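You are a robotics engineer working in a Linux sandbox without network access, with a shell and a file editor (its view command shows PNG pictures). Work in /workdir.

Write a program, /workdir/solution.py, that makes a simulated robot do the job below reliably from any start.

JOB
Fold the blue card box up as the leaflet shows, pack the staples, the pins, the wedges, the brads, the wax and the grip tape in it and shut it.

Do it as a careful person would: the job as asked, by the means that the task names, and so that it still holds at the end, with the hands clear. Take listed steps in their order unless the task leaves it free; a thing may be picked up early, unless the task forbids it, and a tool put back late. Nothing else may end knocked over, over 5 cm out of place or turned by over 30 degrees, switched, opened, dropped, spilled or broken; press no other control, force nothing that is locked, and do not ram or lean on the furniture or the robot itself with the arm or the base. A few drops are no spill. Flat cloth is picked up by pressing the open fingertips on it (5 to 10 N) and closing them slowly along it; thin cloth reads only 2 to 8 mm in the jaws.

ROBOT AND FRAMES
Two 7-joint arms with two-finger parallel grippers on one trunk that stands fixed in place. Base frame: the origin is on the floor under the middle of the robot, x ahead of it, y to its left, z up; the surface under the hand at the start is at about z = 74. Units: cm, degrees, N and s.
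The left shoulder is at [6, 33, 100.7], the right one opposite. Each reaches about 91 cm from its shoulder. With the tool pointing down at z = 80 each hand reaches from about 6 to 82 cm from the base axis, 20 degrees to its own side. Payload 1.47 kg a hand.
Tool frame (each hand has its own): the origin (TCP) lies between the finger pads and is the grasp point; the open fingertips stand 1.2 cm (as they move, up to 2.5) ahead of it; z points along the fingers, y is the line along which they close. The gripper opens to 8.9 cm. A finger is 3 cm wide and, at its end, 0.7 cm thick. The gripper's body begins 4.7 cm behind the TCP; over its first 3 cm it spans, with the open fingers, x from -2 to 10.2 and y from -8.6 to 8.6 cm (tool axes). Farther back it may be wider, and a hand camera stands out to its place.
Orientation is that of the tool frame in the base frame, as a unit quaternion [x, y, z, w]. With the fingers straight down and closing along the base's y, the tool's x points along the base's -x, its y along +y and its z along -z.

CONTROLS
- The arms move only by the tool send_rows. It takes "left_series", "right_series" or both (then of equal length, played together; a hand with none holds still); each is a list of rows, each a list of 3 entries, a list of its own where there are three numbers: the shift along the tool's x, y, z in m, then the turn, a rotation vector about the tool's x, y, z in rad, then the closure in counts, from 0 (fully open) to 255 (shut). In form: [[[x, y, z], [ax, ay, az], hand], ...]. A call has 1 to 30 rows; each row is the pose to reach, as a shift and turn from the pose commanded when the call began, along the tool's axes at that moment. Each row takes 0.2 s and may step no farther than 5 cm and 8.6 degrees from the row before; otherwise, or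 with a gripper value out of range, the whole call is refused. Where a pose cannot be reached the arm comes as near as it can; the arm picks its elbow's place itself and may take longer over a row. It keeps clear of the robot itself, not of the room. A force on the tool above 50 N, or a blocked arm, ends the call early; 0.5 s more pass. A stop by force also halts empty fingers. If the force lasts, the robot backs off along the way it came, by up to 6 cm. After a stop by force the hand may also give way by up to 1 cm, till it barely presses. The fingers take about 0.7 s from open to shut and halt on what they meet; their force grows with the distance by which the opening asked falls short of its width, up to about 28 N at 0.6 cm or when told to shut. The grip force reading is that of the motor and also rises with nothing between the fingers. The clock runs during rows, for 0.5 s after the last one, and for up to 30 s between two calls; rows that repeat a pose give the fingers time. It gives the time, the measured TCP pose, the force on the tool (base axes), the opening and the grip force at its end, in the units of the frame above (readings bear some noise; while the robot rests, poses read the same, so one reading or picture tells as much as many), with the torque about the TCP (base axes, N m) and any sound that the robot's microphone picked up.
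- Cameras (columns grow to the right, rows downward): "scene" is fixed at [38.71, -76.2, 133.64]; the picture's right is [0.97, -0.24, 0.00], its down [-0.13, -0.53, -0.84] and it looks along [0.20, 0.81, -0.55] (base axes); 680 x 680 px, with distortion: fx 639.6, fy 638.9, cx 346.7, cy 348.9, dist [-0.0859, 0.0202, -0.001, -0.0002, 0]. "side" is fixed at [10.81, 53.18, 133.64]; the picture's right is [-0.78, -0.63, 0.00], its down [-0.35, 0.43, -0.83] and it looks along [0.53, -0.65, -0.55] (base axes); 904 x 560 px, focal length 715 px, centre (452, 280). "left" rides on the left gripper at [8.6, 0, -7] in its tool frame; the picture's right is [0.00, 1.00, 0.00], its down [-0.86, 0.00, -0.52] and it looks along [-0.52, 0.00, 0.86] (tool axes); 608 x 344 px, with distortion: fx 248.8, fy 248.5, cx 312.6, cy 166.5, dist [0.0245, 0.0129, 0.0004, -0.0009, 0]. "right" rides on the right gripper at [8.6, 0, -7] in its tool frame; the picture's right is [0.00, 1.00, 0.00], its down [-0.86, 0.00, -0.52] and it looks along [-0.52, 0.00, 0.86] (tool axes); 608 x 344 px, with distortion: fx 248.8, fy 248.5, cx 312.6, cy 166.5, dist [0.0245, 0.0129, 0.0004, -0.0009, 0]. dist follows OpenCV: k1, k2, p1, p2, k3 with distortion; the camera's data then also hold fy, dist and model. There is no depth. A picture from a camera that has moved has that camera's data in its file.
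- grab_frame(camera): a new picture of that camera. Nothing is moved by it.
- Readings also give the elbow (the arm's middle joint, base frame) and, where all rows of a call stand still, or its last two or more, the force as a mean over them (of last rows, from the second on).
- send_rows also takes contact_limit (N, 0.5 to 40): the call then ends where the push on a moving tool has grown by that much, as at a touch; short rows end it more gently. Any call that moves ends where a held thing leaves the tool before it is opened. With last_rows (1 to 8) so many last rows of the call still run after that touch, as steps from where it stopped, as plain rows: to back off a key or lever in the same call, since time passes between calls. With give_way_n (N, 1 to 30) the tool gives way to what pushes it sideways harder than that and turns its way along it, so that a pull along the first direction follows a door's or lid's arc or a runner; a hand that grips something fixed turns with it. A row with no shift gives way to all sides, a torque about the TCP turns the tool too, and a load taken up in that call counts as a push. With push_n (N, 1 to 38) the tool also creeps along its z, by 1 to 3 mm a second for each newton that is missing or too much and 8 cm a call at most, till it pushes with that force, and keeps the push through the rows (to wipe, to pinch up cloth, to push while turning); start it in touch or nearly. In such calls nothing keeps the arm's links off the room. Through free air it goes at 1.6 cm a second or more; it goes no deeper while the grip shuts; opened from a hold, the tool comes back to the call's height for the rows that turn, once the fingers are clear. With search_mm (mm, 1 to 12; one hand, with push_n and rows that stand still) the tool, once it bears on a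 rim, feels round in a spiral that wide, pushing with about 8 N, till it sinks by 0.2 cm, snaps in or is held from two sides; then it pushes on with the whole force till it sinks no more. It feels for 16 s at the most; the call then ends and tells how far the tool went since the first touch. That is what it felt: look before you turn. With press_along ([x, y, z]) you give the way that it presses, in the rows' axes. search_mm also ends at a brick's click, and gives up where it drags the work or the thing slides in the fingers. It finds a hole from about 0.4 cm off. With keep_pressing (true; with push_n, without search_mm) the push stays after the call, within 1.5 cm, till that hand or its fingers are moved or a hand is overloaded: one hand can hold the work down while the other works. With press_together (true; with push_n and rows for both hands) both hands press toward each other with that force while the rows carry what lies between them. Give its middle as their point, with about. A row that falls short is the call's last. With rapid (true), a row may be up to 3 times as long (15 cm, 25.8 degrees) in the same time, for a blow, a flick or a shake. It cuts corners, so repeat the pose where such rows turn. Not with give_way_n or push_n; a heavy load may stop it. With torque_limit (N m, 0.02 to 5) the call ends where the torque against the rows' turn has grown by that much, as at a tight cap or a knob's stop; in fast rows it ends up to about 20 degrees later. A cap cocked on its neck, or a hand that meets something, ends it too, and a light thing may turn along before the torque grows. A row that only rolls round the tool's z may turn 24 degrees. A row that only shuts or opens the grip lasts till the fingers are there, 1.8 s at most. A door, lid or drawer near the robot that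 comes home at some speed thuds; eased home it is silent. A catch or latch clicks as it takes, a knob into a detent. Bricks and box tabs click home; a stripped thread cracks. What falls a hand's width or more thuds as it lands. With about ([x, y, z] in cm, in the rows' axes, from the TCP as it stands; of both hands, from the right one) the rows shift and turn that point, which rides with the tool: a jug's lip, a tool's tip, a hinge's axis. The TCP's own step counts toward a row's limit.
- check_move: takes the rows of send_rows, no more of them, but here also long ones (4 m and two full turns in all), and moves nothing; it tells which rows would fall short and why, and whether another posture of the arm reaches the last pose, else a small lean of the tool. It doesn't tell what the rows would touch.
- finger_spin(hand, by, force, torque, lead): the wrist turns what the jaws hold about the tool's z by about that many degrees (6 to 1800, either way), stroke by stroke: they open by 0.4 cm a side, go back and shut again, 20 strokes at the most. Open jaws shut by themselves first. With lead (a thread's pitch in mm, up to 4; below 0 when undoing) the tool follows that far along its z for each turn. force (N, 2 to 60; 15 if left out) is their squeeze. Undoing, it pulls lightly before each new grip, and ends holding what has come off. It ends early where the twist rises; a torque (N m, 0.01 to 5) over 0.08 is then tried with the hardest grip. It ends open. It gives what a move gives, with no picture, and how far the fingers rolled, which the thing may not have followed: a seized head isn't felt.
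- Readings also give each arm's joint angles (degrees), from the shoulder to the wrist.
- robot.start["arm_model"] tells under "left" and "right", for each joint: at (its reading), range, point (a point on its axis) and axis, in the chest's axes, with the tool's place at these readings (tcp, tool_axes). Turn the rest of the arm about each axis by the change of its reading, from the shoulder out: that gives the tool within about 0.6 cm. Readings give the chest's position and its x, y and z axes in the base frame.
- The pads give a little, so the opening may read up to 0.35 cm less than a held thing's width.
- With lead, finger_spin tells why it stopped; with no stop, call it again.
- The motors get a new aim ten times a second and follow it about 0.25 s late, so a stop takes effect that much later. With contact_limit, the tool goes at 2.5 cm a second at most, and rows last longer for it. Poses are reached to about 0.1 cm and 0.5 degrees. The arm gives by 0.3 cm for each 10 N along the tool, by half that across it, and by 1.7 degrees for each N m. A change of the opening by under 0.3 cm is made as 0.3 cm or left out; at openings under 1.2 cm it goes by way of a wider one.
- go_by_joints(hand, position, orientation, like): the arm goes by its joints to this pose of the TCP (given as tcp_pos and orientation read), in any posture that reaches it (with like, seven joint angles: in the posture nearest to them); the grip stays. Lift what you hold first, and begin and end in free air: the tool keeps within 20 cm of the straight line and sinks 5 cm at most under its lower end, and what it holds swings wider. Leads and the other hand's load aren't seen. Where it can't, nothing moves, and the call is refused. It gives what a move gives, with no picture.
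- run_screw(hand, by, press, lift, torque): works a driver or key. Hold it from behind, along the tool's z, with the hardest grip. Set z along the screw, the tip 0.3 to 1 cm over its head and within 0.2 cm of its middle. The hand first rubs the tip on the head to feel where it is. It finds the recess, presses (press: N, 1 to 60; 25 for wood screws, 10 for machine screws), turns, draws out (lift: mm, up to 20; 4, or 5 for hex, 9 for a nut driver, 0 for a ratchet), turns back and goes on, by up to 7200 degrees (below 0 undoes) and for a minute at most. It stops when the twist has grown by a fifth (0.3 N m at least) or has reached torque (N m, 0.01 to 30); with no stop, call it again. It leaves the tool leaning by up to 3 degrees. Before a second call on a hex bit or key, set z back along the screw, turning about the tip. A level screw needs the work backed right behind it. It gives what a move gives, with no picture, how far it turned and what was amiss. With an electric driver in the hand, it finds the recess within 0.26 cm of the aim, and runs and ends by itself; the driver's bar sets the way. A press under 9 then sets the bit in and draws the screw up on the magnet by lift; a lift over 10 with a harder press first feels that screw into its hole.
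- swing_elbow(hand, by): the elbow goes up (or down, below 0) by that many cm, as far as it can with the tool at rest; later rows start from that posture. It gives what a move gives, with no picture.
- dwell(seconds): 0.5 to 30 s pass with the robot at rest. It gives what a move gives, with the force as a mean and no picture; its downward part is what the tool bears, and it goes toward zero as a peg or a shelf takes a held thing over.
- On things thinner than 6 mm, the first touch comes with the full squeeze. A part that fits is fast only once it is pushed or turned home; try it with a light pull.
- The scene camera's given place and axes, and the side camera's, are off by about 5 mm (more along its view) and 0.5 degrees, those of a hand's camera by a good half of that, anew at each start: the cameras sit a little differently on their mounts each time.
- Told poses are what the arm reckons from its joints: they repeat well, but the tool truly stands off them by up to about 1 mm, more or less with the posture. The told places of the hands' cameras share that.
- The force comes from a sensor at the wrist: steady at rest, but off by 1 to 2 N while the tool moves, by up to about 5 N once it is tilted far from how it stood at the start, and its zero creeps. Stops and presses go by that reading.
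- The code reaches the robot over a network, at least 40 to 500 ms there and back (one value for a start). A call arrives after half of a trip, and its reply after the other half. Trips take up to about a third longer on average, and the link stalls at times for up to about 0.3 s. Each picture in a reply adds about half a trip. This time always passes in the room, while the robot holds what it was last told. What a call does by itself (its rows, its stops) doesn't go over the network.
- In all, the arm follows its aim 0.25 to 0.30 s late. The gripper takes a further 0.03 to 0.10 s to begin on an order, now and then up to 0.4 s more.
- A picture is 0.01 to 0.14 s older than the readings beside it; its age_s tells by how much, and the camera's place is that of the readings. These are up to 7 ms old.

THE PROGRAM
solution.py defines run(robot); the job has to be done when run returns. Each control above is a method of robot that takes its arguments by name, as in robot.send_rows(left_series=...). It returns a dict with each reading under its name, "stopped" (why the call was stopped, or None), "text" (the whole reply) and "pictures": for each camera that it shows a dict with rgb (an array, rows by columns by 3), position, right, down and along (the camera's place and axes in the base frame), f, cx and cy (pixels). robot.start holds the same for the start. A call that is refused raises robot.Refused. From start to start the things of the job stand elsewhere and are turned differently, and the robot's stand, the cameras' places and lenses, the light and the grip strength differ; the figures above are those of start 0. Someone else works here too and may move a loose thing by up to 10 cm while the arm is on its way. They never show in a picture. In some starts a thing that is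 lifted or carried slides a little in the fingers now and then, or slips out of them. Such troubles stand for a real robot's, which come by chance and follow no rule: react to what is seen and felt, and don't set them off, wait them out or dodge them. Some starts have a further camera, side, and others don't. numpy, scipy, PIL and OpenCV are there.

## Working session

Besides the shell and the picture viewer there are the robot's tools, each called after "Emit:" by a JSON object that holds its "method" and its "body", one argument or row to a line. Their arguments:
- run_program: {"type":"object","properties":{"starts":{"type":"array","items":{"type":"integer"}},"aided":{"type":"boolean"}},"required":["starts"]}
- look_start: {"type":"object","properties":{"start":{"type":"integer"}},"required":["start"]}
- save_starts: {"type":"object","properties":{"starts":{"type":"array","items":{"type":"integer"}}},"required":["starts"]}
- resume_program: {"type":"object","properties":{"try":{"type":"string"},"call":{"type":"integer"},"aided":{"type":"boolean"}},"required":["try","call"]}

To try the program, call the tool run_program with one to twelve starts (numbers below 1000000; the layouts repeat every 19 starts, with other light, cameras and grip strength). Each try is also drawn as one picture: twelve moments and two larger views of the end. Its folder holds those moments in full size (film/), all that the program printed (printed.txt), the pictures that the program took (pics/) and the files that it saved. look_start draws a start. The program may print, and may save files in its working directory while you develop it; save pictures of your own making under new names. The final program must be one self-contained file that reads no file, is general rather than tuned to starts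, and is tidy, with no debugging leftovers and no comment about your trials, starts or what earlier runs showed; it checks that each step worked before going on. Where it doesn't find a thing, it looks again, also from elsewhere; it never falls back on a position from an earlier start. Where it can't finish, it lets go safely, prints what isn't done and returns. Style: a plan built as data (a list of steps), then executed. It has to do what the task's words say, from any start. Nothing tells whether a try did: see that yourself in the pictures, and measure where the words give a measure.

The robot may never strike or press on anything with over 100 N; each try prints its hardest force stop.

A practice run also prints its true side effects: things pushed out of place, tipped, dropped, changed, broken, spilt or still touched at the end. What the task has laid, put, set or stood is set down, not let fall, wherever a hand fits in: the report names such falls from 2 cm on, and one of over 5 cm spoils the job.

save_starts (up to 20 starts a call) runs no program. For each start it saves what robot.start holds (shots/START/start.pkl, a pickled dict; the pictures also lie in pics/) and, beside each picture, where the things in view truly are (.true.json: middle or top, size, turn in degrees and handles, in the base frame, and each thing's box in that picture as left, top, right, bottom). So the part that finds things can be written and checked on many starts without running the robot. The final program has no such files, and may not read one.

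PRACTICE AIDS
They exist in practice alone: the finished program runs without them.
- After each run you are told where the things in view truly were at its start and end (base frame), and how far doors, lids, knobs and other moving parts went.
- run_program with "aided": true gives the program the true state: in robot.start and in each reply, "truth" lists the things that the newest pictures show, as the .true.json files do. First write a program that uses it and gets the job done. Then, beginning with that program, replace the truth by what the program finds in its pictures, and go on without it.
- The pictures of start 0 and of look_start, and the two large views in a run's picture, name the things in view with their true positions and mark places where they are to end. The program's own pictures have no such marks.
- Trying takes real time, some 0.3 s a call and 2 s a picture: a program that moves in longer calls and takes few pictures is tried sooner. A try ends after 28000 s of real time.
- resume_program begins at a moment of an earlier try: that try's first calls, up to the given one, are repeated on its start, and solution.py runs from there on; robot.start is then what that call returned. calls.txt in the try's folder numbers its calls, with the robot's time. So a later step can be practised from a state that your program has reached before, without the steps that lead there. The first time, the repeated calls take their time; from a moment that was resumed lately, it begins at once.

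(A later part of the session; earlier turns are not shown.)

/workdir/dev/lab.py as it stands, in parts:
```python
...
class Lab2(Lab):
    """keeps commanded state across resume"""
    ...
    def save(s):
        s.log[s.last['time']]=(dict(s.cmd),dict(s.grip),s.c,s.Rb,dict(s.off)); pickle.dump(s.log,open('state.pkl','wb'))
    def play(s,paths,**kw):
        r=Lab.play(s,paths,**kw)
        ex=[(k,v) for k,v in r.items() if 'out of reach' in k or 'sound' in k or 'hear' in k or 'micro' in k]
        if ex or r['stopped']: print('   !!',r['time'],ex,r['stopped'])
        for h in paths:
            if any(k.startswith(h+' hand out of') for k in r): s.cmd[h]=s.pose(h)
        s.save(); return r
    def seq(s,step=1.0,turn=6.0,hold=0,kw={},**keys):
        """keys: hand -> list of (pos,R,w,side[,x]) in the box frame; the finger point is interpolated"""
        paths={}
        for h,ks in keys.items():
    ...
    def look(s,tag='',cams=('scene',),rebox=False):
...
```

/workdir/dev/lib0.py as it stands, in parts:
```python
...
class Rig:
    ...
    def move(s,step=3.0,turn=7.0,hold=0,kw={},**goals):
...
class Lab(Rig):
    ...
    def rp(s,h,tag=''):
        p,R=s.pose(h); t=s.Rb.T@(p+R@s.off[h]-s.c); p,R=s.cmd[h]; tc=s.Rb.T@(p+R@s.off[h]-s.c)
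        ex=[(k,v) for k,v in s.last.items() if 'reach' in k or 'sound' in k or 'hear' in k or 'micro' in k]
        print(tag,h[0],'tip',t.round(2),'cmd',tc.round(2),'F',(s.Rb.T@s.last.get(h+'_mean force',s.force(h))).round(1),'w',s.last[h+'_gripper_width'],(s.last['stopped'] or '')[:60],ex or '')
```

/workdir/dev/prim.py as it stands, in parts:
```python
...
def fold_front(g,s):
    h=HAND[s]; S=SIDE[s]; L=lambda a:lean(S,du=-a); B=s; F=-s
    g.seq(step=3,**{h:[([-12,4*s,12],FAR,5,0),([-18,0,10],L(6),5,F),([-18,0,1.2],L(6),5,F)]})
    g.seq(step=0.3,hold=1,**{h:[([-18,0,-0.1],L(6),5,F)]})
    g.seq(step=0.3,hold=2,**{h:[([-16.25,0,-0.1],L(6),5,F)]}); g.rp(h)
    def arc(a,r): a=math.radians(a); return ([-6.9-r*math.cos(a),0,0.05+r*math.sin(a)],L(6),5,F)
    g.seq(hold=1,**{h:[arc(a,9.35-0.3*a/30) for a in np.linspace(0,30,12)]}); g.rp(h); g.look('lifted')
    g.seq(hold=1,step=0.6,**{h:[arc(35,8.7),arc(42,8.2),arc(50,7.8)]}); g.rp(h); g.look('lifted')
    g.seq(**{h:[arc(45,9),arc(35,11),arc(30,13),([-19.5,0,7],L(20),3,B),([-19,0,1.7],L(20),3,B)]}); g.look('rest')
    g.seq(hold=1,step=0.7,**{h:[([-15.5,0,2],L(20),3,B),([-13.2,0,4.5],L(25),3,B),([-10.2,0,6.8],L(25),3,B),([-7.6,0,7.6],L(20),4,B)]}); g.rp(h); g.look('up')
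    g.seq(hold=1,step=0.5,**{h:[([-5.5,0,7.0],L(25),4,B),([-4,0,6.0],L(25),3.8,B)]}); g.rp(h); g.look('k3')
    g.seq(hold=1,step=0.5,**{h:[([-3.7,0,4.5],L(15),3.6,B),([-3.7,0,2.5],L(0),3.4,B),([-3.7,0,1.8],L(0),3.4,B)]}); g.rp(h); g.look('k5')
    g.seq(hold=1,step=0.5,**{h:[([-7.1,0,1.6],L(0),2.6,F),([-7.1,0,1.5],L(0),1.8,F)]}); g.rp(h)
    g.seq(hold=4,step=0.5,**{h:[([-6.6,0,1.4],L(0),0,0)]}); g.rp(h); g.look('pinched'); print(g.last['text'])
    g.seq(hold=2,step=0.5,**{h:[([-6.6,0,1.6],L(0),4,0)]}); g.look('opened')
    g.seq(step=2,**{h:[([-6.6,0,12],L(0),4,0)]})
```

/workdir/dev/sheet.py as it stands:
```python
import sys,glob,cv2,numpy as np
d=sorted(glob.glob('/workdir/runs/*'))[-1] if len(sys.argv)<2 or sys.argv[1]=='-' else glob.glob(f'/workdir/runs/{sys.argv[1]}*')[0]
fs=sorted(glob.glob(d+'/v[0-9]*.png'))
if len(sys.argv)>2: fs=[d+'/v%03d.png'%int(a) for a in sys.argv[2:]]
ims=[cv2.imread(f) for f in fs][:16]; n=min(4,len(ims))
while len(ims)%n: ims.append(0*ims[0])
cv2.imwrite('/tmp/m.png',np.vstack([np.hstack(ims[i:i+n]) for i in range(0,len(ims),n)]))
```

```bash
cd /workdir/dev; python3 - <<'EOF'
s=open('prim.py').read()
i=s.index("    g.seq(hold=1,**{h:[arc(a,9.35"); j=s.index("    g.seq(hold=1,step=0.5,**{h:[([-5.5,0,7.0]")
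s=s[:i]+'''    g.seq(hold=1,**{h:[arc(a,9.35-0.2*a/14) for a in np.linspace(0,14,8)]}); g.rp(h); g.look('lifted')
    def arc(a,r,l=35): a=math.radians(a); return ([-6.9-r*math.cos(a),0,0.05+r*math.sin(a)],L(l),5,F)
    g.seq(hold=1,step=0.5,turn=4,**{h:[arc(15,8.8),arc(16,7.6)]}); g.rp(h); g.look('ramp')
    g.seq(hold=1,step=0.6,**{h:[arc(a,7.6) for a in (25,35,45,55,65,75)]}); g.rp(h); g.look('75')
    g.seq(**{h:[arc(55,8),arc(35,9),([-17.5,0,6],L(25),3,B),([-17,0,4],L(25),3,B)]}); g.look('rest')
    g.seq(hold=1,step=0.7,**{h:[([-13.2,0,4.5],L(25),3,B),([-10.2,0,6.8],L(25),3,B),([-7.6,0,7.6],L(20),4,B)]}); g.rp(h); g.look('up')
'''+s[j:]
s=s.replace("; print(g.last['text'])","")
open('prim.py','w').write(s)
s=open('lab.py').read()
s=s.replace("        s.save(); return r\n","""        s.save()
        if r['stopped'] and 'left the tool' in r['stopped']: return s.move(**{h:p[-1] for h,p in paths.items()})
        return r
""")
open('lab.py','w').write(s)
s=open('sheet.py').read()
s=s.replace("ims=[cv2.imread(f) for f in fs][:16]","import os\nims=[cv2.imread(f) for f in fs if os.path.exists(f)][:16]")
open('sheet.py','w').write(s)
EOF
cat > e10.py <<'EOF'
def run(robot):
    g=Lab2(robot,'016_start17'); g.look('',rebox=True)
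    fold_front(g,1); g.look('done',('scene','side'))
EOF
bash mk e10.py; cat ../runs/016_start17/calls.txt | sed -n 48,62p
```

```text
48 142.7 s grab_frame
49 143.2 s grab_frame
50 144.6 s send_rows
51 145.7 s send_rows
52 147.0 s send_rows
53 147.2 s grab_frame
54 149.9 s send_rows
55 152.4 s send_rows
56 155.5 s send_rows
57 161.1 s send_rows
58 163.0 s send_rows
59 165.3 s send_rows
60 168.6 s send_rows
61 168.8 s grab_frame
62 171.8 s send_rows
```

Emit:
{"method": "resume_program", "body": {
  "try": "016_start17",
  "call": 56,
  "aided": true
}}

```text
start 17: the program ran to its end; ended at 203 s after 26 calls; force stops 0; side effects: spares box is still touched; picture: runs/017_start17/film.png
truly, at the start (base frame, cm): blue card box middle [43.6, 0.2, 74.1], turned -88.0 degrees; staples middle [39.2, 21.8, 74.9], turned -104.0 degrees; blue card box inside top [43.8, 0.2, 74.3], turned -88.0 degrees; pins middle [71.4, -16.6, 74.9], turned -67.0 degrees; wedges middle [31.6, 24.2, 74.9], turned -45.0 degrees; brads middle [56.2, -18.8, 74.9], turned 31.0 degrees; wax middle [47.7, -22.3, 74.9], turned -1.0 degrees; grip tape middle [46.8, 25.9, 74.9], turned -151.0 degrees; blue card box left back ear middle [52.5, 11.5, 74.1], turned to 0.0 degrees (shut 90.0, open 0.0); blue card box left lid wing middle [61.7, 10.8, 74.1], turned to 0.0 degrees (shut 90.0, open 0.0); blue card box right side middle [44.0, -10.9, 74.1], turned to 0.0 degrees (shut 90.0, open 0.0); blue card box left side middle [43.3, 11.3, 74.1], turned to 0.0 degrees (shut 90.0, open 0.0); blue card box right front ear middle [34.5, -11.2, 74.1], turned to -0.0 degrees (shut 90.0, open 0.0); blue card box right back ear middle [53.2, -10.6, 74.1], turned to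 0.0 degrees (shut 90.0, open 0.0); blue card box lid middle [61.7, 0.8, 74.1], turned to -0.0 degrees (shut 90.0, open 0.0); blue card box back wall middle [52.9, 0.5, 74.1], turned to -0.0 degrees (shut 90.0, open 0.0)
truly, at the end (base frame, cm): blue card box middle [45.2, 0.5, 74.1], turned -88.0 degrees; staples middle [39.2, 21.8, 74.9], turned -104.0 degrees; blue card box inside top [45.4, 0.5, 74.3], turned -88.0 degrees; pins middle [71.4, -16.6, 74.9], turned -67.0 degrees; wedges middle [31.6, 24.2, 74.9], turned -45.0 degrees; brads middle [56.2, -18.8, 74.9], turned 31.0 degrees; wax middle [47.7, -22.3, 74.9], turned -1.0 degrees; grip tape middle [46.8, 25.9, 74.9], turned -151.0 degrees; blue card box back wall middle [54.6, 0.9, 74.1], turned to 0.2 degrees (shut 90.0, open 0.0); blue card box right back ear middle [54.9, -8.3, 76.5], turned to 0.1 degrees (shut 90.0, open 0.0); blue card box right side middle [45.6, -8.6, 76.5], turned to 78.2 degrees (shut 90.0, open 0.0); blue card box left back ear middle [54.2, 10.0, 76.5], turned to 0.0 degrees (shut 90.0, open 0.0); blue card box left side middle [44.9, 9.6, 76.5], turned to 78.2 degrees (shut 90.0, open 0.0); blue card box right front ear middle [38.7, -6.1, 77.1], turned to 86.4 degrees (shut 90.0, open 0.0); blue card box lid middle [63.4, 1.2, 74.2], turned to -0.2 degrees (shut 90.0, open 0.0); blue card box left front ear middle [38.3, 6.5, 77.1], turned to 86.7 degrees (shut 90.0, open 0.0)
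truly, parts that move: blue card box left back ear turns from 90 (shut) to 0 (open) degrees: 0 at the start, 0 to 0 on the way, 0 at the end; blue card box left lid wing turns from 90 (shut) to 0 (open) degrees: 0 at the start, 0 to 0.1 on the way, 0.1 at the end; blue card box right side turns from 90 (shut) to 0 (open) degrees: 0 at the start, 0 to 90.3 on the way, 78.2 at the end; blue card box left side turns from 90 (shut) to 0 (open) degrees: 0 at the start, 0 to 90.7 on the way, 78.2 at the end; blue card box right front ear turns from 90 (shut) to 0 (open) degrees: -0 at the start, -0 to 152.7 on the way, 86.4 at the end; blue card box right back ear turns from 90 (shut) to 0 (open) degrees: 0 at the start, 0 to 0.1 on the way, 0.1 at the end; blue card box lid turns from 90 (shut) to 0 (open) degrees: -0 at the start, -0.2 to -0 on the way, -0.2 at the end; blue card box back wall turns from 90 (shut) to 0 (open) degrees: -0 at the start, -0 to 0.2 on the way, 0.2 at the end
resumed 155.5 155.5
[1]  t=156 lfe=87 ls=78 rfe=87 rs=78 (array([0.2, 0.1]), 0, 0)
 l tip [-16.66  -0.12   0.05] cmd [-16.25  -0.    -0.1 ] F [-7.7  0.3  4.9] w 5.19  
 l tip [-16.18  -0.01   2.19] cmd [-15.78   0.     2.26] F [-6.8 -0.5  0.7] w 5.17  
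[2] lifted t=168 fw=6 iw=6 lfe=87 rfe=87 wt=6 (array([0.3, 0.2]), 0, 0)
 l tip [-15.02  -0.28   2.26] cmd [-14.21   0.     2.14] F [-17.1   1.2   4.7] w 5.32  
[3] ramp t=174 iw=12 rfe=86 rs=78 wt=12 (array([1.2, 0.1]), 0, 0)
 l tip [-9.02 -0.14  7.53] cmd [-8.87  0.    7.39] F [-2.6 -0.5  0.5] w 5.08  
[4] 75 t=178 fw=27 iw=58 lfe=87 rfe=86 rs=78 wt=20 (array([1.2, 0.2]), 0, 0)
[5] rest t=184 fw=9 iw=28 ls=78 rs=78 wt=7 (array([1.1, 0.2]), 0, 0)
 l tip [-7.6  -0.05  7.62] cmd [-7.6 -0.   7.6] F [ 0.   0.4 -0.2] w 4.07  
[6] up t=189 fw=6 iw=28 lfe=87 rfe=86 rs=78 wt=7 (array([1. , 0.2]), 0, 0)
 l tip [-4.09  0.01  6.07] cmd [-4. -0.  6.] F [-0.1  0.3 -0.3] w 3.77  
[7] k3 t=192 fw=6 iw=28 lfe=87 rfe=86 rs=78 wt=7 (array([1. , 0.2]), 0, 0)
 l tip [-3.66 -0.03  1.82] cmd [-3.7  0.   1.8] F [0.  0.2 0. ] w 3.49  
[8] k5 t=195 fw=6 iw=28 lfe=87 rfe=86 rs=78 wt=7 (array([1. , 0.2]), 0, 0)
 l tip [-7.13  0.    1.52] cmd [-7.1 -0.   1.5] F [-0.1  0.2 -0.1] w 1.88  
 l tip [-6.65  0.07  1.41] cmd [-6.6  0.   1.4] F [-0.   0.3  0. ] w 0.0  
[9] pinched t=198 fw=6 iw=28 lfe=87 rfe=86 rs=78 wt=7 (array([1. , 0.2]), 0, 0)
[10] opened t=200 fw=6 iw=28 lfe=87 rfe=86 rs=78 wt=7 (array([1. , 0.2]), 0, 0)
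[12] done t=202 lfe=87 ls=78 rfe=86 rs=78 (array([0.9, 0.2]), 0, 0)
```

```bash
cd /workdir/dev; python3 sheet.py
```

```text
(no output)
```

View /tmp/m.png

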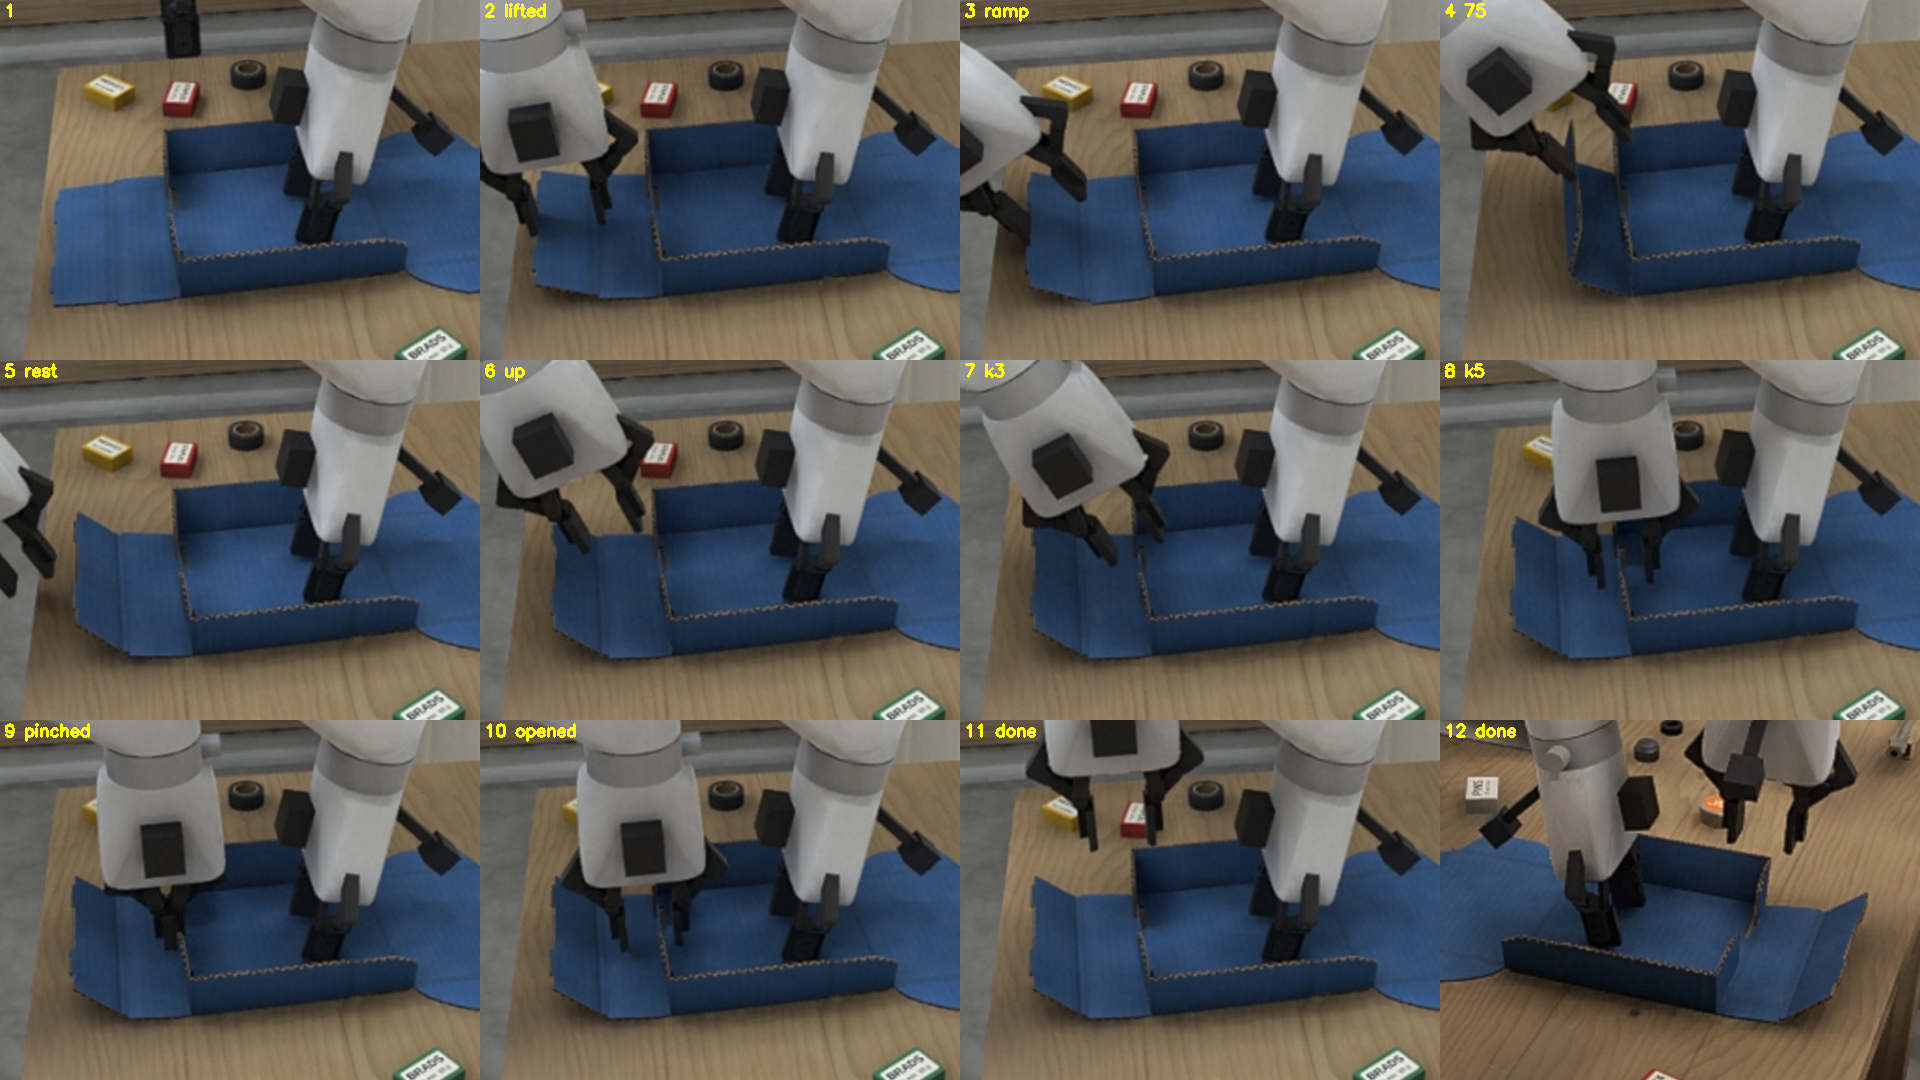

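```bash
cd /workdir/dev; python3 - <<'EOF'
s=open('prim.py').read()
i=s.index("    def arc(a,r): a=math.radians(a); return ([-6.9-r"); j=s.index("    g.seq(hold=1,step=0.5,**{h:[([-3.7,0,4.5]")
s=s[:i]+'''    def arc(a,r,l=6): a=math.radians(a); return ([-12.0-r*math.cos(a),0,0.05+r*math.sin(a)],L(l),5,F)
    g.seq(hold=1,**{h:[arc(a,4.3) for a in np.linspace(0,50,11)]}); g.rp(h); g.look('lifted')
    def at(u,w,l=35,W=5,f=F): return ([u,0,w],L(l),W,f)
    g.seq(step=0.6,**{h:[arc(45,5.3),arc(28,6),at(-17.8,0.5),at(-14,0.5),at(-12.3,0.5)]},hold=1); g.rp(h); g.look('under')
    def face(a,r=3.6): a=math.radians(a); return at(-6.9-r*math.cos(a)-.15*math.sin(a),0.15+r*math.sin(a)-.15*math.cos(a))
    g.seq(hold=1,step=0.4,**{h:[at(-11.5,0.9),face(25,4.2)]}); g.rp(h); g.look('25')
    g.seq(hold=1,step=0.4,**{h:[face(40,3.8),face(55)]}); g.rp(h); g.look('55')
    g.seq(hold=1,step=0.4,**{h:[face(a) for a in (65,75,85,92)]}); g.rp(h); g.look('90')
    g.seq(**{h:[face(70),face(45),at(-12,2.5),at(-15,4),at(-15,9,35,3,B),at(-15,3.4,45,3,B)]}); g.look('rest')
    g.seq(hold=1,step=0.5,**{h:[at(u,w,45,3,B) for u,w in((-11.2,3.2),(-9.6,4.0),(-8.0,4.4))]}); g.rp(h); g.look('up')
    g.seq(hold=1,step=0.4,**{h:[at(u,w,45,3,B) for u,w in((-7.4,5.2),(-6.6,5.7),(-5.1,5.9))]}); g.rp(h); g.look('over')
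    g.seq(hold=1,step=0.5,**{h:[at(-4.1,5.6,27,3.4,B)]}); g.rp(h); g.look('k3')
'''+s[j:]
s=s.replace("[-16.25,0,-0.1]","[-16.3,0,-0.1]")
open('prim.py','w').write(s)
EOF
bash mk e10.py
```

```text
(no output)
```

Emit:
{"method": "resume_program", "body": {
  "try": "016_start17",
  "call": 56,
  "aided": true
}}

```text
start 17: the program ran to its end; ended at 210 s after 32 calls; force stops 0; side effects: spares box is still touched; picture: runs/018_start17/film.png
truly, at the start (base frame, cm): blue card box middle [43.6, 0.2, 74.1], turned -88.0 degrees; staples middle [39.2, 21.8, 74.9], turned -104.0 degrees; blue card box inside top [43.8, 0.2, 74.3], turned -88.0 degrees; pins middle [71.4, -16.6, 74.9], turned -67.0 degrees; wedges middle [31.6, 24.2, 74.9], turned -45.0 degrees; brads middle [56.2, -18.8, 74.9], turned 31.0 degrees; wax middle [47.7, -22.3, 74.9], turned -1.0 degrees; grip tape middle [46.8, 25.9, 74.9], turned -151.0 degrees; blue card box left back ear middle [52.5, 11.5, 74.1], turned to 0.0 degrees (shut 90.0, open 0.0); blue card box left lid wing middle [61.7, 10.8, 74.1], turned to 0.0 degrees (shut 90.0, open 0.0); blue card box right side middle [44.0, -10.9, 74.1], turned to 0.0 degrees (shut 90.0, open 0.0); blue card box left side middle [43.3, 11.3, 74.1], turned to 0.0 degrees (shut 90.0, open 0.0); blue card box right front ear middle [34.5, -11.2, 74.1], turned to -0.0 degrees (shut 90.0, open 0.0); blue card box right back ear middle [53.2, -10.6, 74.1], turned to 0.0 degrees (shut 90.0, open 0.0); blue card box lid middle [61.7, 0.8, 74.1], turned to -0.0 degrees (shut 90.0, open 0.0); blue card box back wall middle [52.9, 0.5, 74.1], turned to -0.0 degrees (shut 90.0, open 0.0)
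truly, at the end (base frame, cm): blue card box middle [44.8, 0.5, 74.1], turned -88.0 degrees; staples middle [39.2, 21.8, 74.9], turned -104.0 degrees; blue card box inside top [45.0, 0.5, 74.3], turned -88.0 degrees; pins middle [71.4, -16.6, 74.9], turned -67.0 degrees; wedges middle [31.6, 24.2, 74.9], turned -45.0 degrees; brads middle [56.2, -18.8, 74.9], turned 31.0 degrees; wax middle [47.7, -22.3, 74.9], turned -1.0 degrees; grip tape middle [46.8, 25.9, 74.9], turned -151.0 degrees; blue card box back wall middle [54.2, 0.8, 74.2], turned to 0.3 degrees (shut 90.0, open 0.0); blue card box right back ear middle [54.4, -8.3, 76.5], turned to 0.1 degrees (shut 90.0, open 0.0); blue card box right side middle [45.1, -8.6, 76.5], turned to 78.2 degrees (shut 90.0, open 0.0); blue card box left back ear middle [53.8, 10.0, 76.5], turned to 0.0 degrees (shut 90.0, open 0.0); blue card box left side middle [44.6, 9.7, 76.5], turned to 78.2 degrees (shut 90.0, open 0.0); blue card box lid middle [63.0, 1.1, 74.2], turned to -0.3 degrees (shut 90.0, open 0.0); blue card box right front ear middle [38.3, -6.0, 77.1], turned to 86.5 degrees (shut 90.0, open 0.0); blue card box left front ear middle [37.9, 6.6, 77.1], turned to 86.8 degrees (shut 90.0, open 0.0)
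truly, parts that move: blue card box left back ear turns from 90 (shut) to 0 (open) degrees: 0 at the start, 0 to 0 on the way, 0 at the end; blue card box left lid wing turns from 90 (shut) to 0 (open) degrees: 0 at the start, 0 to 0 on the way, 0 at the end; blue card box right side turns from 90 (shut) to 0 (open) degrees: 0 at the start, 0 to 78.3 on the way, 78.2 at the end; blue card box left side turns from 90 (shut) to 0 (open) degrees: 0 at the start, 0 to 78.3 on the way, 78.2 at the end; blue card box right front ear turns from 90 (shut) to 0 (open) degrees: -0 at the start, -0 to 86.6 on the way, 86.5 at the end; blue card box right back ear turns from 90 (shut) to 0 (open) degrees: 0 at the start, 0 to 0.1 on the way, 0.1 at the end; blue card box lid turns from 90 (shut) to 0 (open) degrees: -0 at the start, -0.3 to -0 on the way, -0.3 at the end; blue card box back wall turns from 90 (shut) to 0 (open) degrees: -0 at the start, -0 to 0.3 on the way, 0.3 at the end
resumed 155.5 155.5
[1]  t=156 lfe=87 ls=78 rfe=87 rs=78 (array([0.2, 0.1]), 0, 0)
 l tip [-16.69  -0.15   0.05] cmd [-16.3   0.   -0.1] F [-6.4 -0.4  4.5] w 5.17  
 l tip [-15.39  -0.06   3.29] cmd [-14.76  -0.     3.34] F [-11.2   0.3   3.2] w 5.28  
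[2] lifted t=169 fw=6 iw=13 lfe=87 rfe=86 wt=14 (array([0.5, 0.2]), 0, 0)
 l tip [-12.39  -0.07   0.62] cmd [-12.3   0.    0.5] F [-1.6  0.7  2.8] w 5.04  
[3] under t=176 lfe=87 rfe=86 rs=78 (array([0.6, 0.2]), 0, 0)
 l tip [-10.79  -0.07   1.8 ] cmd [-10.77   0.     1.79] F [ 0.2  0.3 -0.3] w 5.04  
[4] 25 t=179 lfe=87 rfe=86 rs=78 (array([0.6, 0.2]), 0, 0)
 l tip [-9.1  -0.05  2.99] cmd [-9.09  0.    3.01] F [-0.1  0.3 -0.2] w 5.04  
[5] 55 t=181 lfe=87 rfe=86 rs=78 (array([0.6, 0.2]), 0, 0)
 l tip [-6.95 -0.    3.8 ] cmd [-6.92 -0.    3.75] F [ 0.   0.5 -0.3] w 5.04  
[6] 90 t=184 lfe=87 rfe=86 rs=78 (array([0.6, 0.2]), 0, 0)
[7] rest t=190 ls=78 rs=78 (array([0.6, 0.2]), 0, 0)
 l tip [-8.03 -0.01  4.42] cmd [-8.   0.   4.4] F [-0.1  0.4  0. ] w 3.04  
[8] up t=195 lfe=87 rfe=86 rs=78 (array([0.6, 0.2]), 0, 0)
 l tip [-5.16  0.05  5.91] cmd [-5.1 -0.   5.9] F [ 0.   0.6 -0.2] w 3.04  
[9] over t=198 lfe=87 rfe=86 rs=78 (array([0.6, 0.2]), 0, 0)
 l tip [-4.14  0.02  5.6 ] cmd [-4.1 -0.   5.6] F [ 0.   0.1 -0.1] w 3.32  
[10] k3 t=200 lfe=87 rfe=86 rs=78 (array([0.6, 0.2]), 0, 0)
 l tip [-3.74 -0.03  1.81] cmd [-3.7  0.   1.8] F [-0.2  0.2  0.1] w 3.32  
[11] k5 t=203 lfe=87 rfe=86 rs=78 (array([0.6, 0.2]), 0, 0)
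 l tip [-7.17  0.02  1.52] cmd [-7.1 -0.   1.5] F [0.  0.5 0.2] w 1.81  
 l tip [-6.65  0.02  1.43] cmd [-6.6  0.   1.4] F [ 0.   0.3 -0. ] w 0.0  
[12] pinched t=206 lfe=87 rfe=86 rs=78 (array([0.6, 0.2]), 0, 0)
[13] opened t=208 lfe=87 rfe=86 rs=78 (array([0.5, 0.2]), 0, 0)
[15] done t=210 lfe=87 ls=78 rfe=86 rs=78 (array([0.5, 0.2]), 0, 0)
```

```bash
cd /workdir/dev; python3 sheet.py - 2 3 4 5 6 7 8 9 10 11 12 13
```

```text
(no output)
```

View /tmp/m.png

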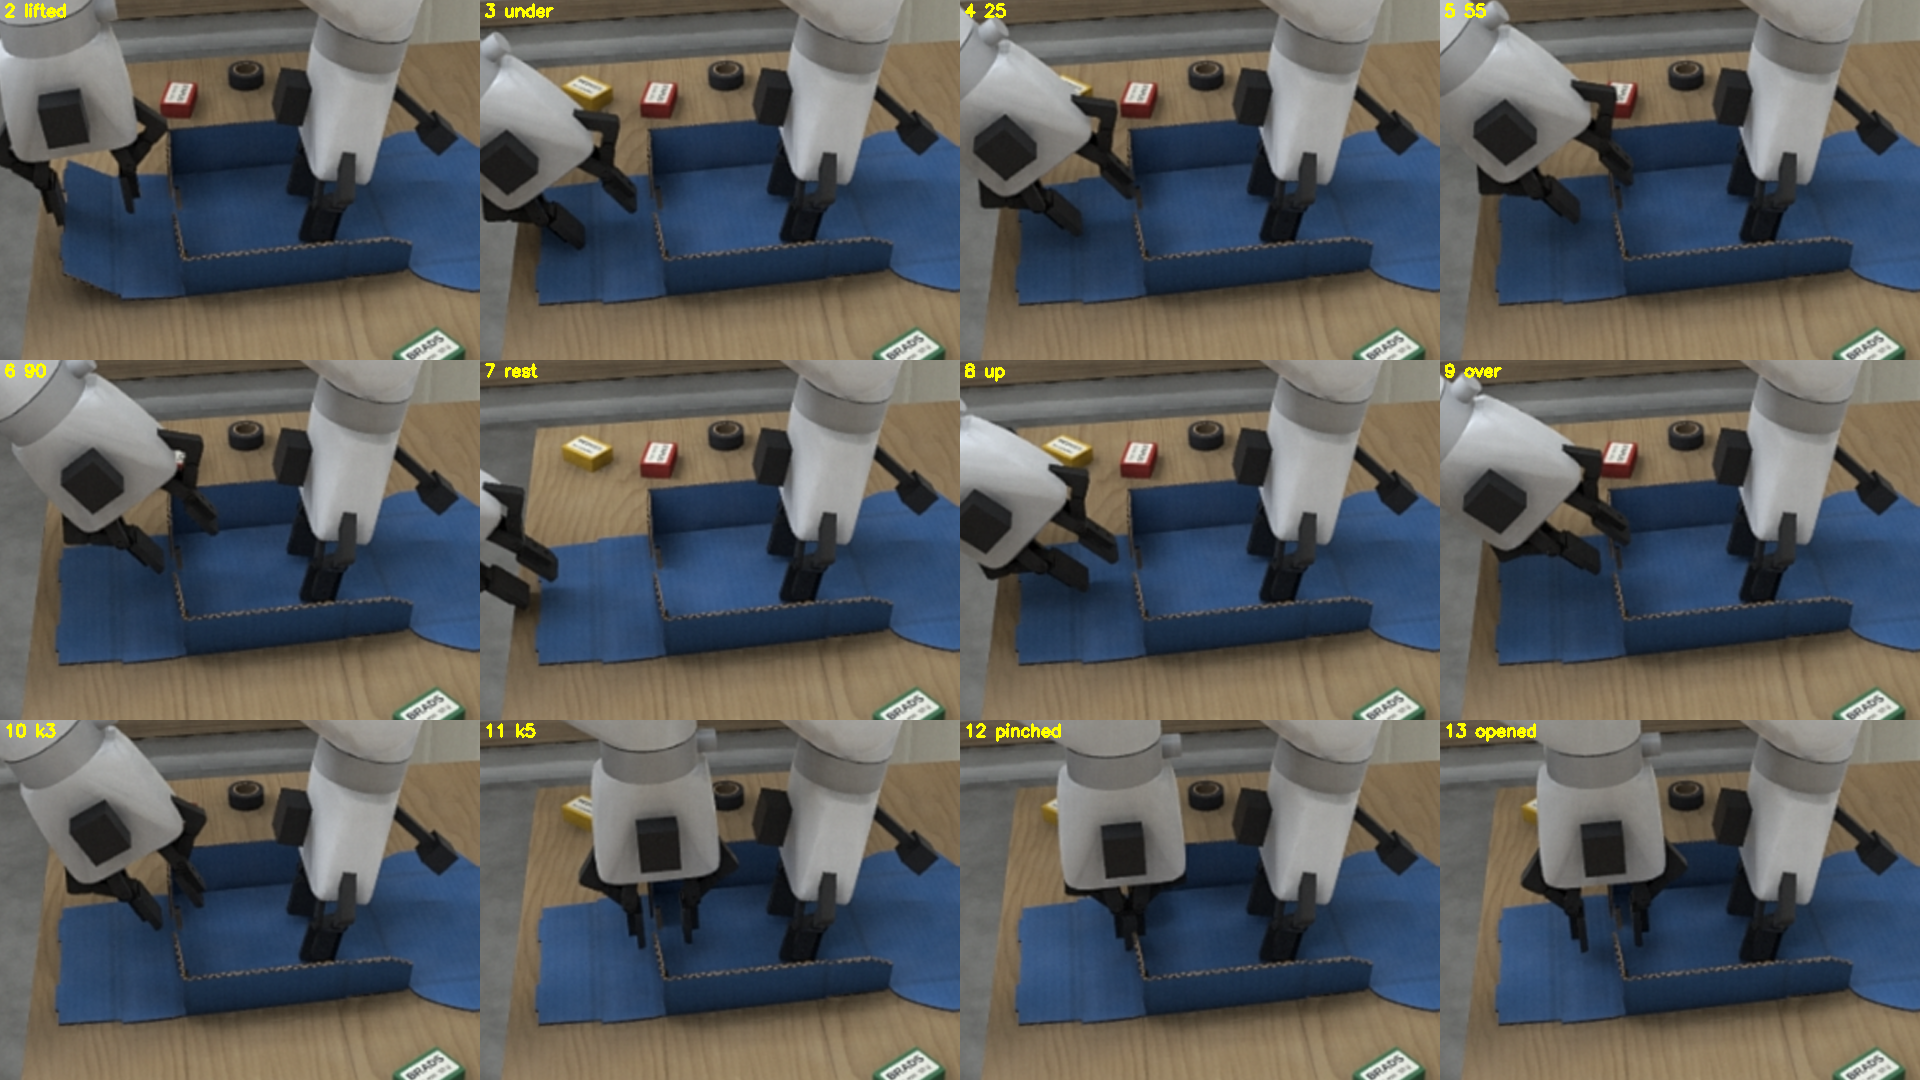

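```bash
cd /workdir/dev; python3 - <<'EOF'
s=open('prim.py').read()
s=s.replace("""[arc(a,4.3) for a in np.linspace(0,50,11)]}); g.rp(h); g.look('lifted')""","""[arc(a,4.3+0.2*a/65) for a in np.linspace(0,65,14)]}); g.rp(h); g.look('lifted')""")
s=s.replace("""    g.seq(step=0.6,**{h:[arc(45,5.3),arc(28,6),at(-17.8,0.5),at(-14,0.5),at(-12.3,0.5)]},hold=1); g.rp(h); g.look('under')""",
"""    g.seq(step=0.3,**{h:[at(-13.3,4.0,6),at(-12.6,3.6,6)]},hold=1); g.rp(h); g.look('curled')
    g.seq(step=0.6,**{h:[at(-13.2,2,20),at(-13,0.5),at(-12.3,0.5)]},hold=1); g.rp(h); g.look('under')""")
open('prim.py','w').write(s)
EOF
bash mk e10.py
```

```text
(no output)
```

Emit:
{"method": "resume_program", "body": {
  "try": "016_start17",
  "call": 56,
  "aided": true
}}

```text
start 17: the program ran to its end; ended at 211 s after 34 calls; force stops 0; side effects: spares box is still touched; picture: runs/019_start17/film.png
truly, at the start (base frame, cm): blue card box middle [43.6, 0.2, 74.1], turned -88.0 degrees; staples middle [39.2, 21.8, 74.9], turned -104.0 degrees; blue card box inside top [43.8, 0.2, 74.3], turned -88.0 degrees; pins middle [71.4, -16.6, 74.9], turned -67.0 degrees; wedges middle [31.6, 24.2, 74.9], turned -45.0 degrees; brads middle [56.2, -18.8, 74.9], turned 31.0 degrees; wax middle [47.7, -22.3, 74.9], turned -1.0 degrees; grip tape middle [46.8, 25.9, 74.9], turned -151.0 degrees; blue card box left back ear middle [52.5, 11.5, 74.1], turned to 0.0 degrees (shut 90.0, open 0.0); blue card box left lid wing middle [61.7, 10.8, 74.1], turned to 0.0 degrees (shut 90.0, open 0.0); blue card box right side middle [44.0, -10.9, 74.1], turned to 0.0 degrees (shut 90.0, open 0.0); blue card box left side middle [43.3, 11.3, 74.1], turned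 to 0.0 degrees (shut 90.0, open 0.0); blue card box right front ear middle [34.5, -11.2, 74.1], turned to -0.0 degrees (shut 90.0, open 0.0); blue card box right back ear middle [53.2, -10.6, 74.1], turned to 0.0 degrees (shut 90.0, open 0.0); blue card box lid middle [61.7, 0.8, 74.1], turned to -0.0 degrees (shut 90.0, open 0.0); blue card box back wall middle [52.9, 0.5, 74.1], turned to -0.0 degrees (shut 90.0, open 0.0)
truly, at the end (base frame, cm): blue card box middle [49.6, 0.5, 74.1], turned -88.0 degrees; staples middle [39.2, 21.8, 74.9], turned -104.0 degrees; blue card box inside top [49.7, 0.5, 74.3], turned -88.0 degrees; pins middle [71.4, -16.6, 74.9], turned -67.0 degrees; wedges middle [31.6, 24.2, 74.9], turned -45.0 degrees; brads middle [56.2, -18.8, 74.9], turned 31.0 degrees; wax middle [47.7, -22.3, 74.9], turned -1.0 degrees; grip tape middle [46.8, 25.9, 74.9], turned -151.0 degrees; blue card box right side middle [49.8, -8.7, 76.5], turned to 78.0 degrees (shut 90.0, open 0.0); blue card box back wall middle [58.9, 0.7, 74.1], turned to 0.0 degrees (shut 90.0, open 0.0); blue card box right front ear middle [43.0, -6.0, 77.1], turned to 86.2 degrees (shut 90.0, open 0.0); blue card box left side middle [49.3, 9.6, 76.5], turned to 78.1 degrees (shut 90.0, open 0.0); blue card box front wall middle [40.2, 0.2, 74.1], turned to -0.0 degrees (shut 90.0, open 0.0); blue card box left front ear middle [42.6, 6.6, 77.1], turned to 86.6 degrees (shut 90.0, open 0.0); blue card box right back ear middle [59.1, -8.4, 76.5], turned to 0.1 degrees (shut 90.0, open 0.0); blue card box inner wall middle [35.4, 0.1, 76.0], turned to 10.2 degrees (shut 90.0, open 0.0)
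truly, parts that move: blue card box left back ear turns from 90 (shut) to 0 (open) degrees: 0 at the start, 0 to 0 on the way, 0 at the end; blue card box left lid wing turns from 90 (shut) to 0 (open) degrees: 0 at the start, 0 to 0 on the way, 0 at the end; blue card box right side turns from 90 (shut) to 0 (open) degrees: 0 at the start, 0 to 78.3 on the way, 78 at the end; blue card box left side turns from 90 (shut) to 0 (open) degrees: 0 at the start, 0 to 78.3 on the way, 78.1 at the end; blue card box right front ear turns from 90 (shut) to 0 (open) degrees: -0 at the start, -0 to 86.6 on the way, 86.2 at the end; blue card box right back ear turns from 90 (shut) to 0 (open) degrees: 0 at the start, 0 to 0.1 on the way, 0.1 at the end; blue card box lid turns from 90 (shut) to 0 (open) degrees: -0 at the start, -0.1 to -0 on the way, -0.1 at the end; blue card box back wall turns from 90 (shut) to 0 (open) degrees: -0 at the start, -0 to 0.2 on the way, 0 at the end
resumed 155.5 155.5
[1]  t=156 lfe=87 ls=78 rfe=87 rs=78 (array([0.2, 0.1]), 0, 0)
 l tip [-16.69  -0.13   0.05] cmd [-16.3   0.   -0.1] F [-6.8  1.3  5.3] w 5.19  
 l tip [-14.28  -0.08   4.19] cmd [-13.9    0.     4.13] F [-7.   0.2  3.1] w 5.19  
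[2] lifted t=169 fw=1 iw=17 lfe=87 rfe=86 rs=78 wt=36 (array([0.5, 0.2]), 0, 0)
 l tip [-13.5   -0.14   4.36] cmd [-12.6  -0.    3.6] F [-18.8   7.   23.8] w 5.52  
[3] curled t=172 iw=23 lfe=87 rfe=86 rs=78 wt=38 (array([0.7, 0.2]), 0, 0)
 l tip [-12.84  -0.22   0.56] cmd [-12.3   0.    0.5] F [-10.7   0.9   1.5] w 5.24  
[4] under t=176 iw=2 ls=78 rfe=86 rs=78 wt=2 (array([3.9, 0.1]), 0, 0)
 l tip [-11.16  -0.23   1.92] cmd [-10.77   0.     1.79] F [-9.   1.   2.9] w 5.19  
[5] 25 t=179 iw=9 lfe=87 ls=78 rfe=86 rs=78 wt=11 (array([5.3, 0. ]), 0, 0)
 l tip [-10.07  -0.22   3.54] cmd [-9.09  0.    3.01] F [-23.3   4.8  17.4] w 5.4  
[6] 55 t=181 iw=23 lfe=87 ls=78 rfe=86 rs=78 wt=20 (array([5.3, 0. ]), 0, 0)
 l tip [-7.12 -0.07  3.84] cmd [-6.92 -0.    3.75] F [-6.1  0.8  2. ] w 5.17  
[7] 90 t=184 fw=12 iw=25 lfe=87 ls=78 rfe=86 rs=78 wt=41 (array([5.3, 0. ]), 0, 0)
[8] rest t=189 fw=1 iw=11 lfe=87 ls=78 rfe=86 rs=78 wt=18 (array([5.3, 0. ]), 0, 0)
 l tip [-8.03 -0.05  4.39] cmd [-8.   0.   4.4] F [-0.1  0.3 -0.5] w 2.95  
[9] up t=195 fw=3 iw=12 lfe=87 ls=78 rfe=86 rs=78 wt=20 (array([5.3, 0. ]), 0, 0)
 l tip [-5.35  0.02  5.9 ] cmd [-5.1 -0.   5.9] F [-5.1  0.9  0.8] w 3.0  
[10] over t=198 fw=11 iw=23 lfe=87 ls=78 rfe=86 rs=78 wt=40 (array([5.3, 0. ]), 0, 0)
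 l tip [-4.3   0.02  5.57] cmd [-4.1 -0.   5.6] F [-5.   0.5  0.7] w 3.4  
[11] k3 t=200 fw=14 iw=22 lfe=87 ls=78 rfe=86 rs=78 wt=40 (array([5.3, 0. ]), 0, 0)
 l tip [-3.79 -0.01  1.83] cmd [-3.7  0.   1.8] F [-2.9  0.2  1.5] w 3.56  
[12] k5 t=203 fw=8 iw=26 lfe=87 ls=78 rfe=86 rs=78 wt=51 (array([5.3, 0. ]), 0, 0)
 l tip [-7.18 -0.01  1.49] cmd [-7.1 -0.   1.5] F [-2.2  1.3  0.6] w 1.88  
 l tip [-6.71 -0.06  1.42] cmd [-6.6  0.   1.4] F [-3.4  0.5  1.9] w 0.28  
[13] pinched t=206 fw=5 iw=24 lfe=87 ls=78 rfe=86 rs=78 wt=60 (array([5.3, 0. ]), 0, 0)
[14] opened t=208 fw=8 iw=16 lfe=87 ls=78 rfe=86 rs=78 wt=43 (array([5.3, 0. ]), 0, 0)
[16] done t=210 iw=10 lfe=87 ls=78 rfe=86 rs=78 (array([5.3, 0. ]), 0, 0)
```

```bash
cd /workdir/dev; python3 sheet.py - 3 4 5 6 7 8 9 10 11 12 13 14
```

```text
(no output)
```

View /tmp/m.png

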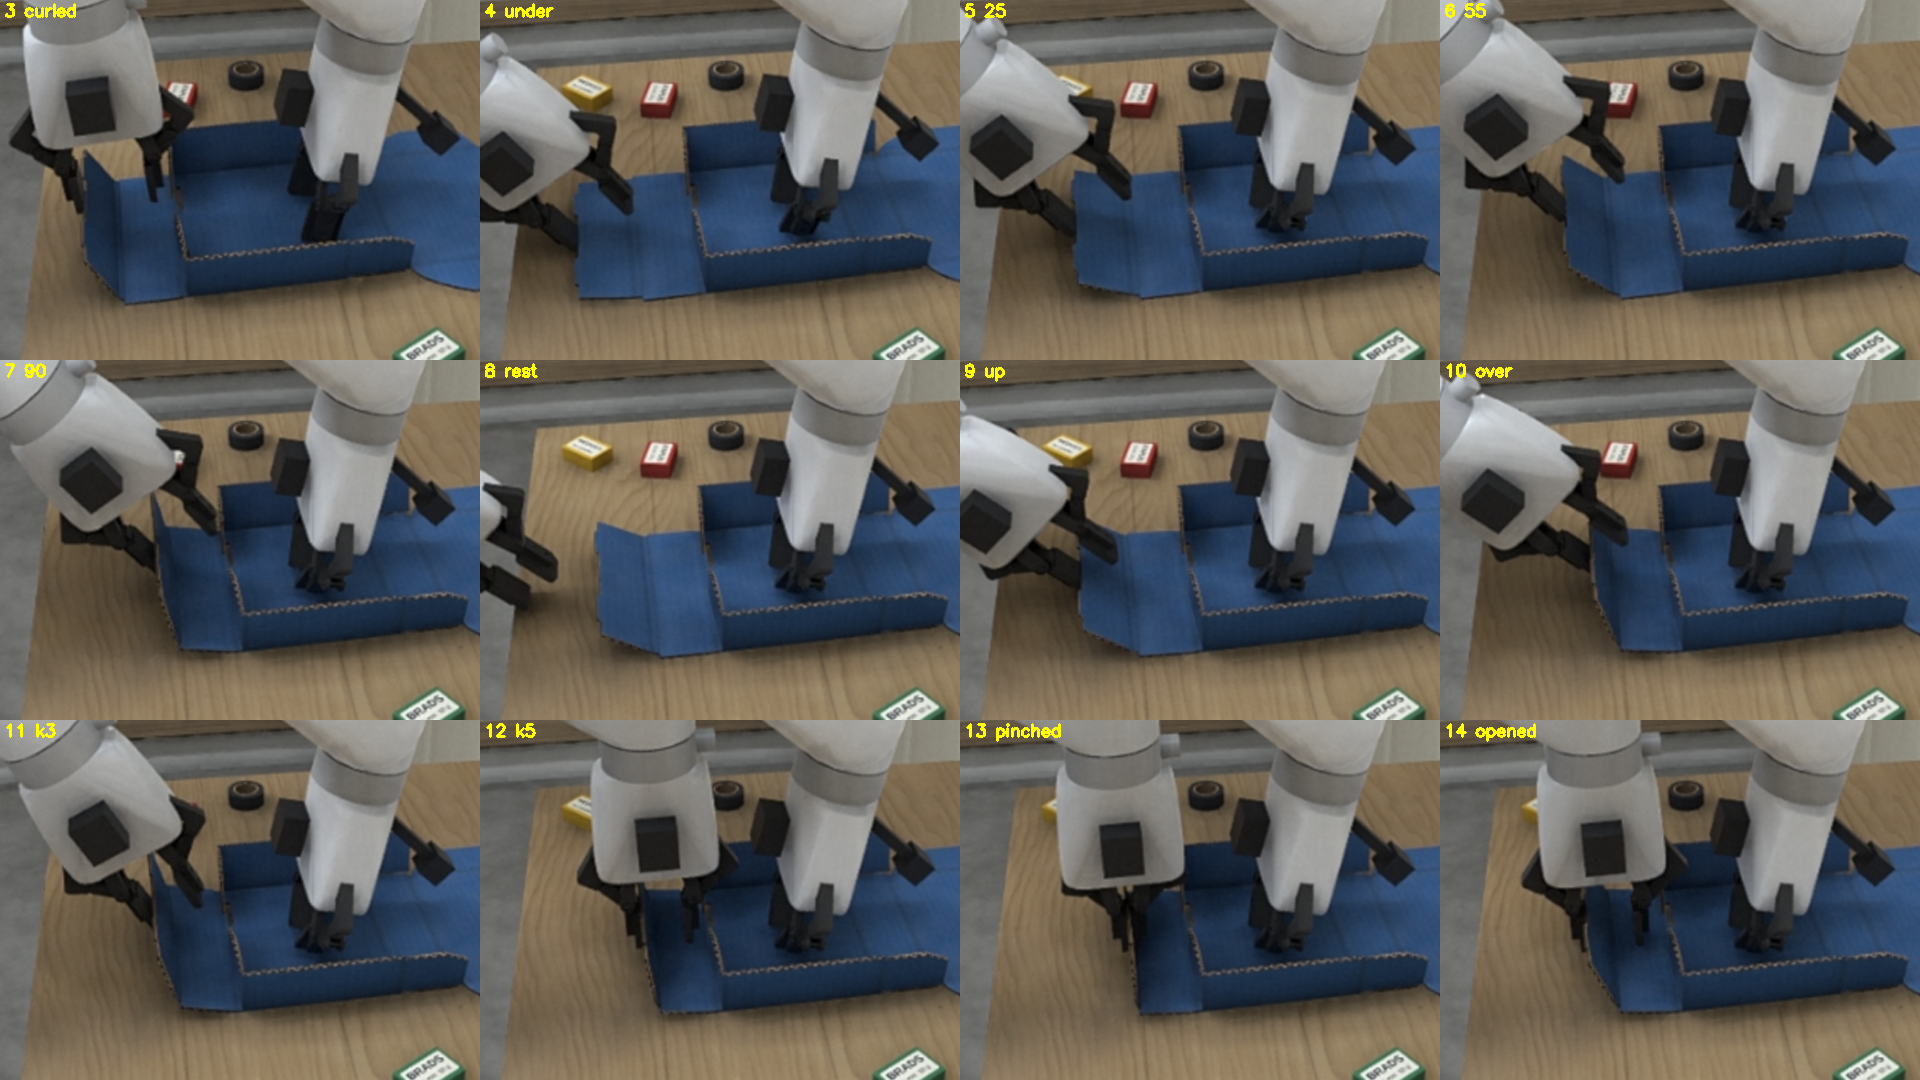

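```bash
cd /workdir/dev; python3 - <<'EOF'
s=open('prim.py').read()
s=s.replace("""[arc(a,4.3+0.2*a/65) for a in np.linspace(0,65,14)]""","""[arc(a,4.3+0.25*a/80) for a in np.linspace(0,80,17)]""")
s=s.replace("""    g.seq(step=0.3,**{h:[at(-13.3,4.0,6),at(-12.6,3.6,6)]},hold=1); g.rp(h); g.look('curled')
    g.seq(step=0.6,**{h:[at(-13.2,2,20),at(-13,0.5),at(-12.3,0.5)]},hold=1); g.rp(h); g.look('under')""",
"""    g.seq(step=0.6,**{h:[arc(65,4.9),arc(45,5.3),arc(28,6),at(-17.8,0.5)]}); g.look('curled')
    g.seq(step=0.6,**{h:[at(-14,0.5),at(-12.3,0.5)]},hold=1); g.rp(h); g.look('under')""")
open('prim.py','w').write(s)
EOF
bash mk e10.py
```

```text
(no output)
```

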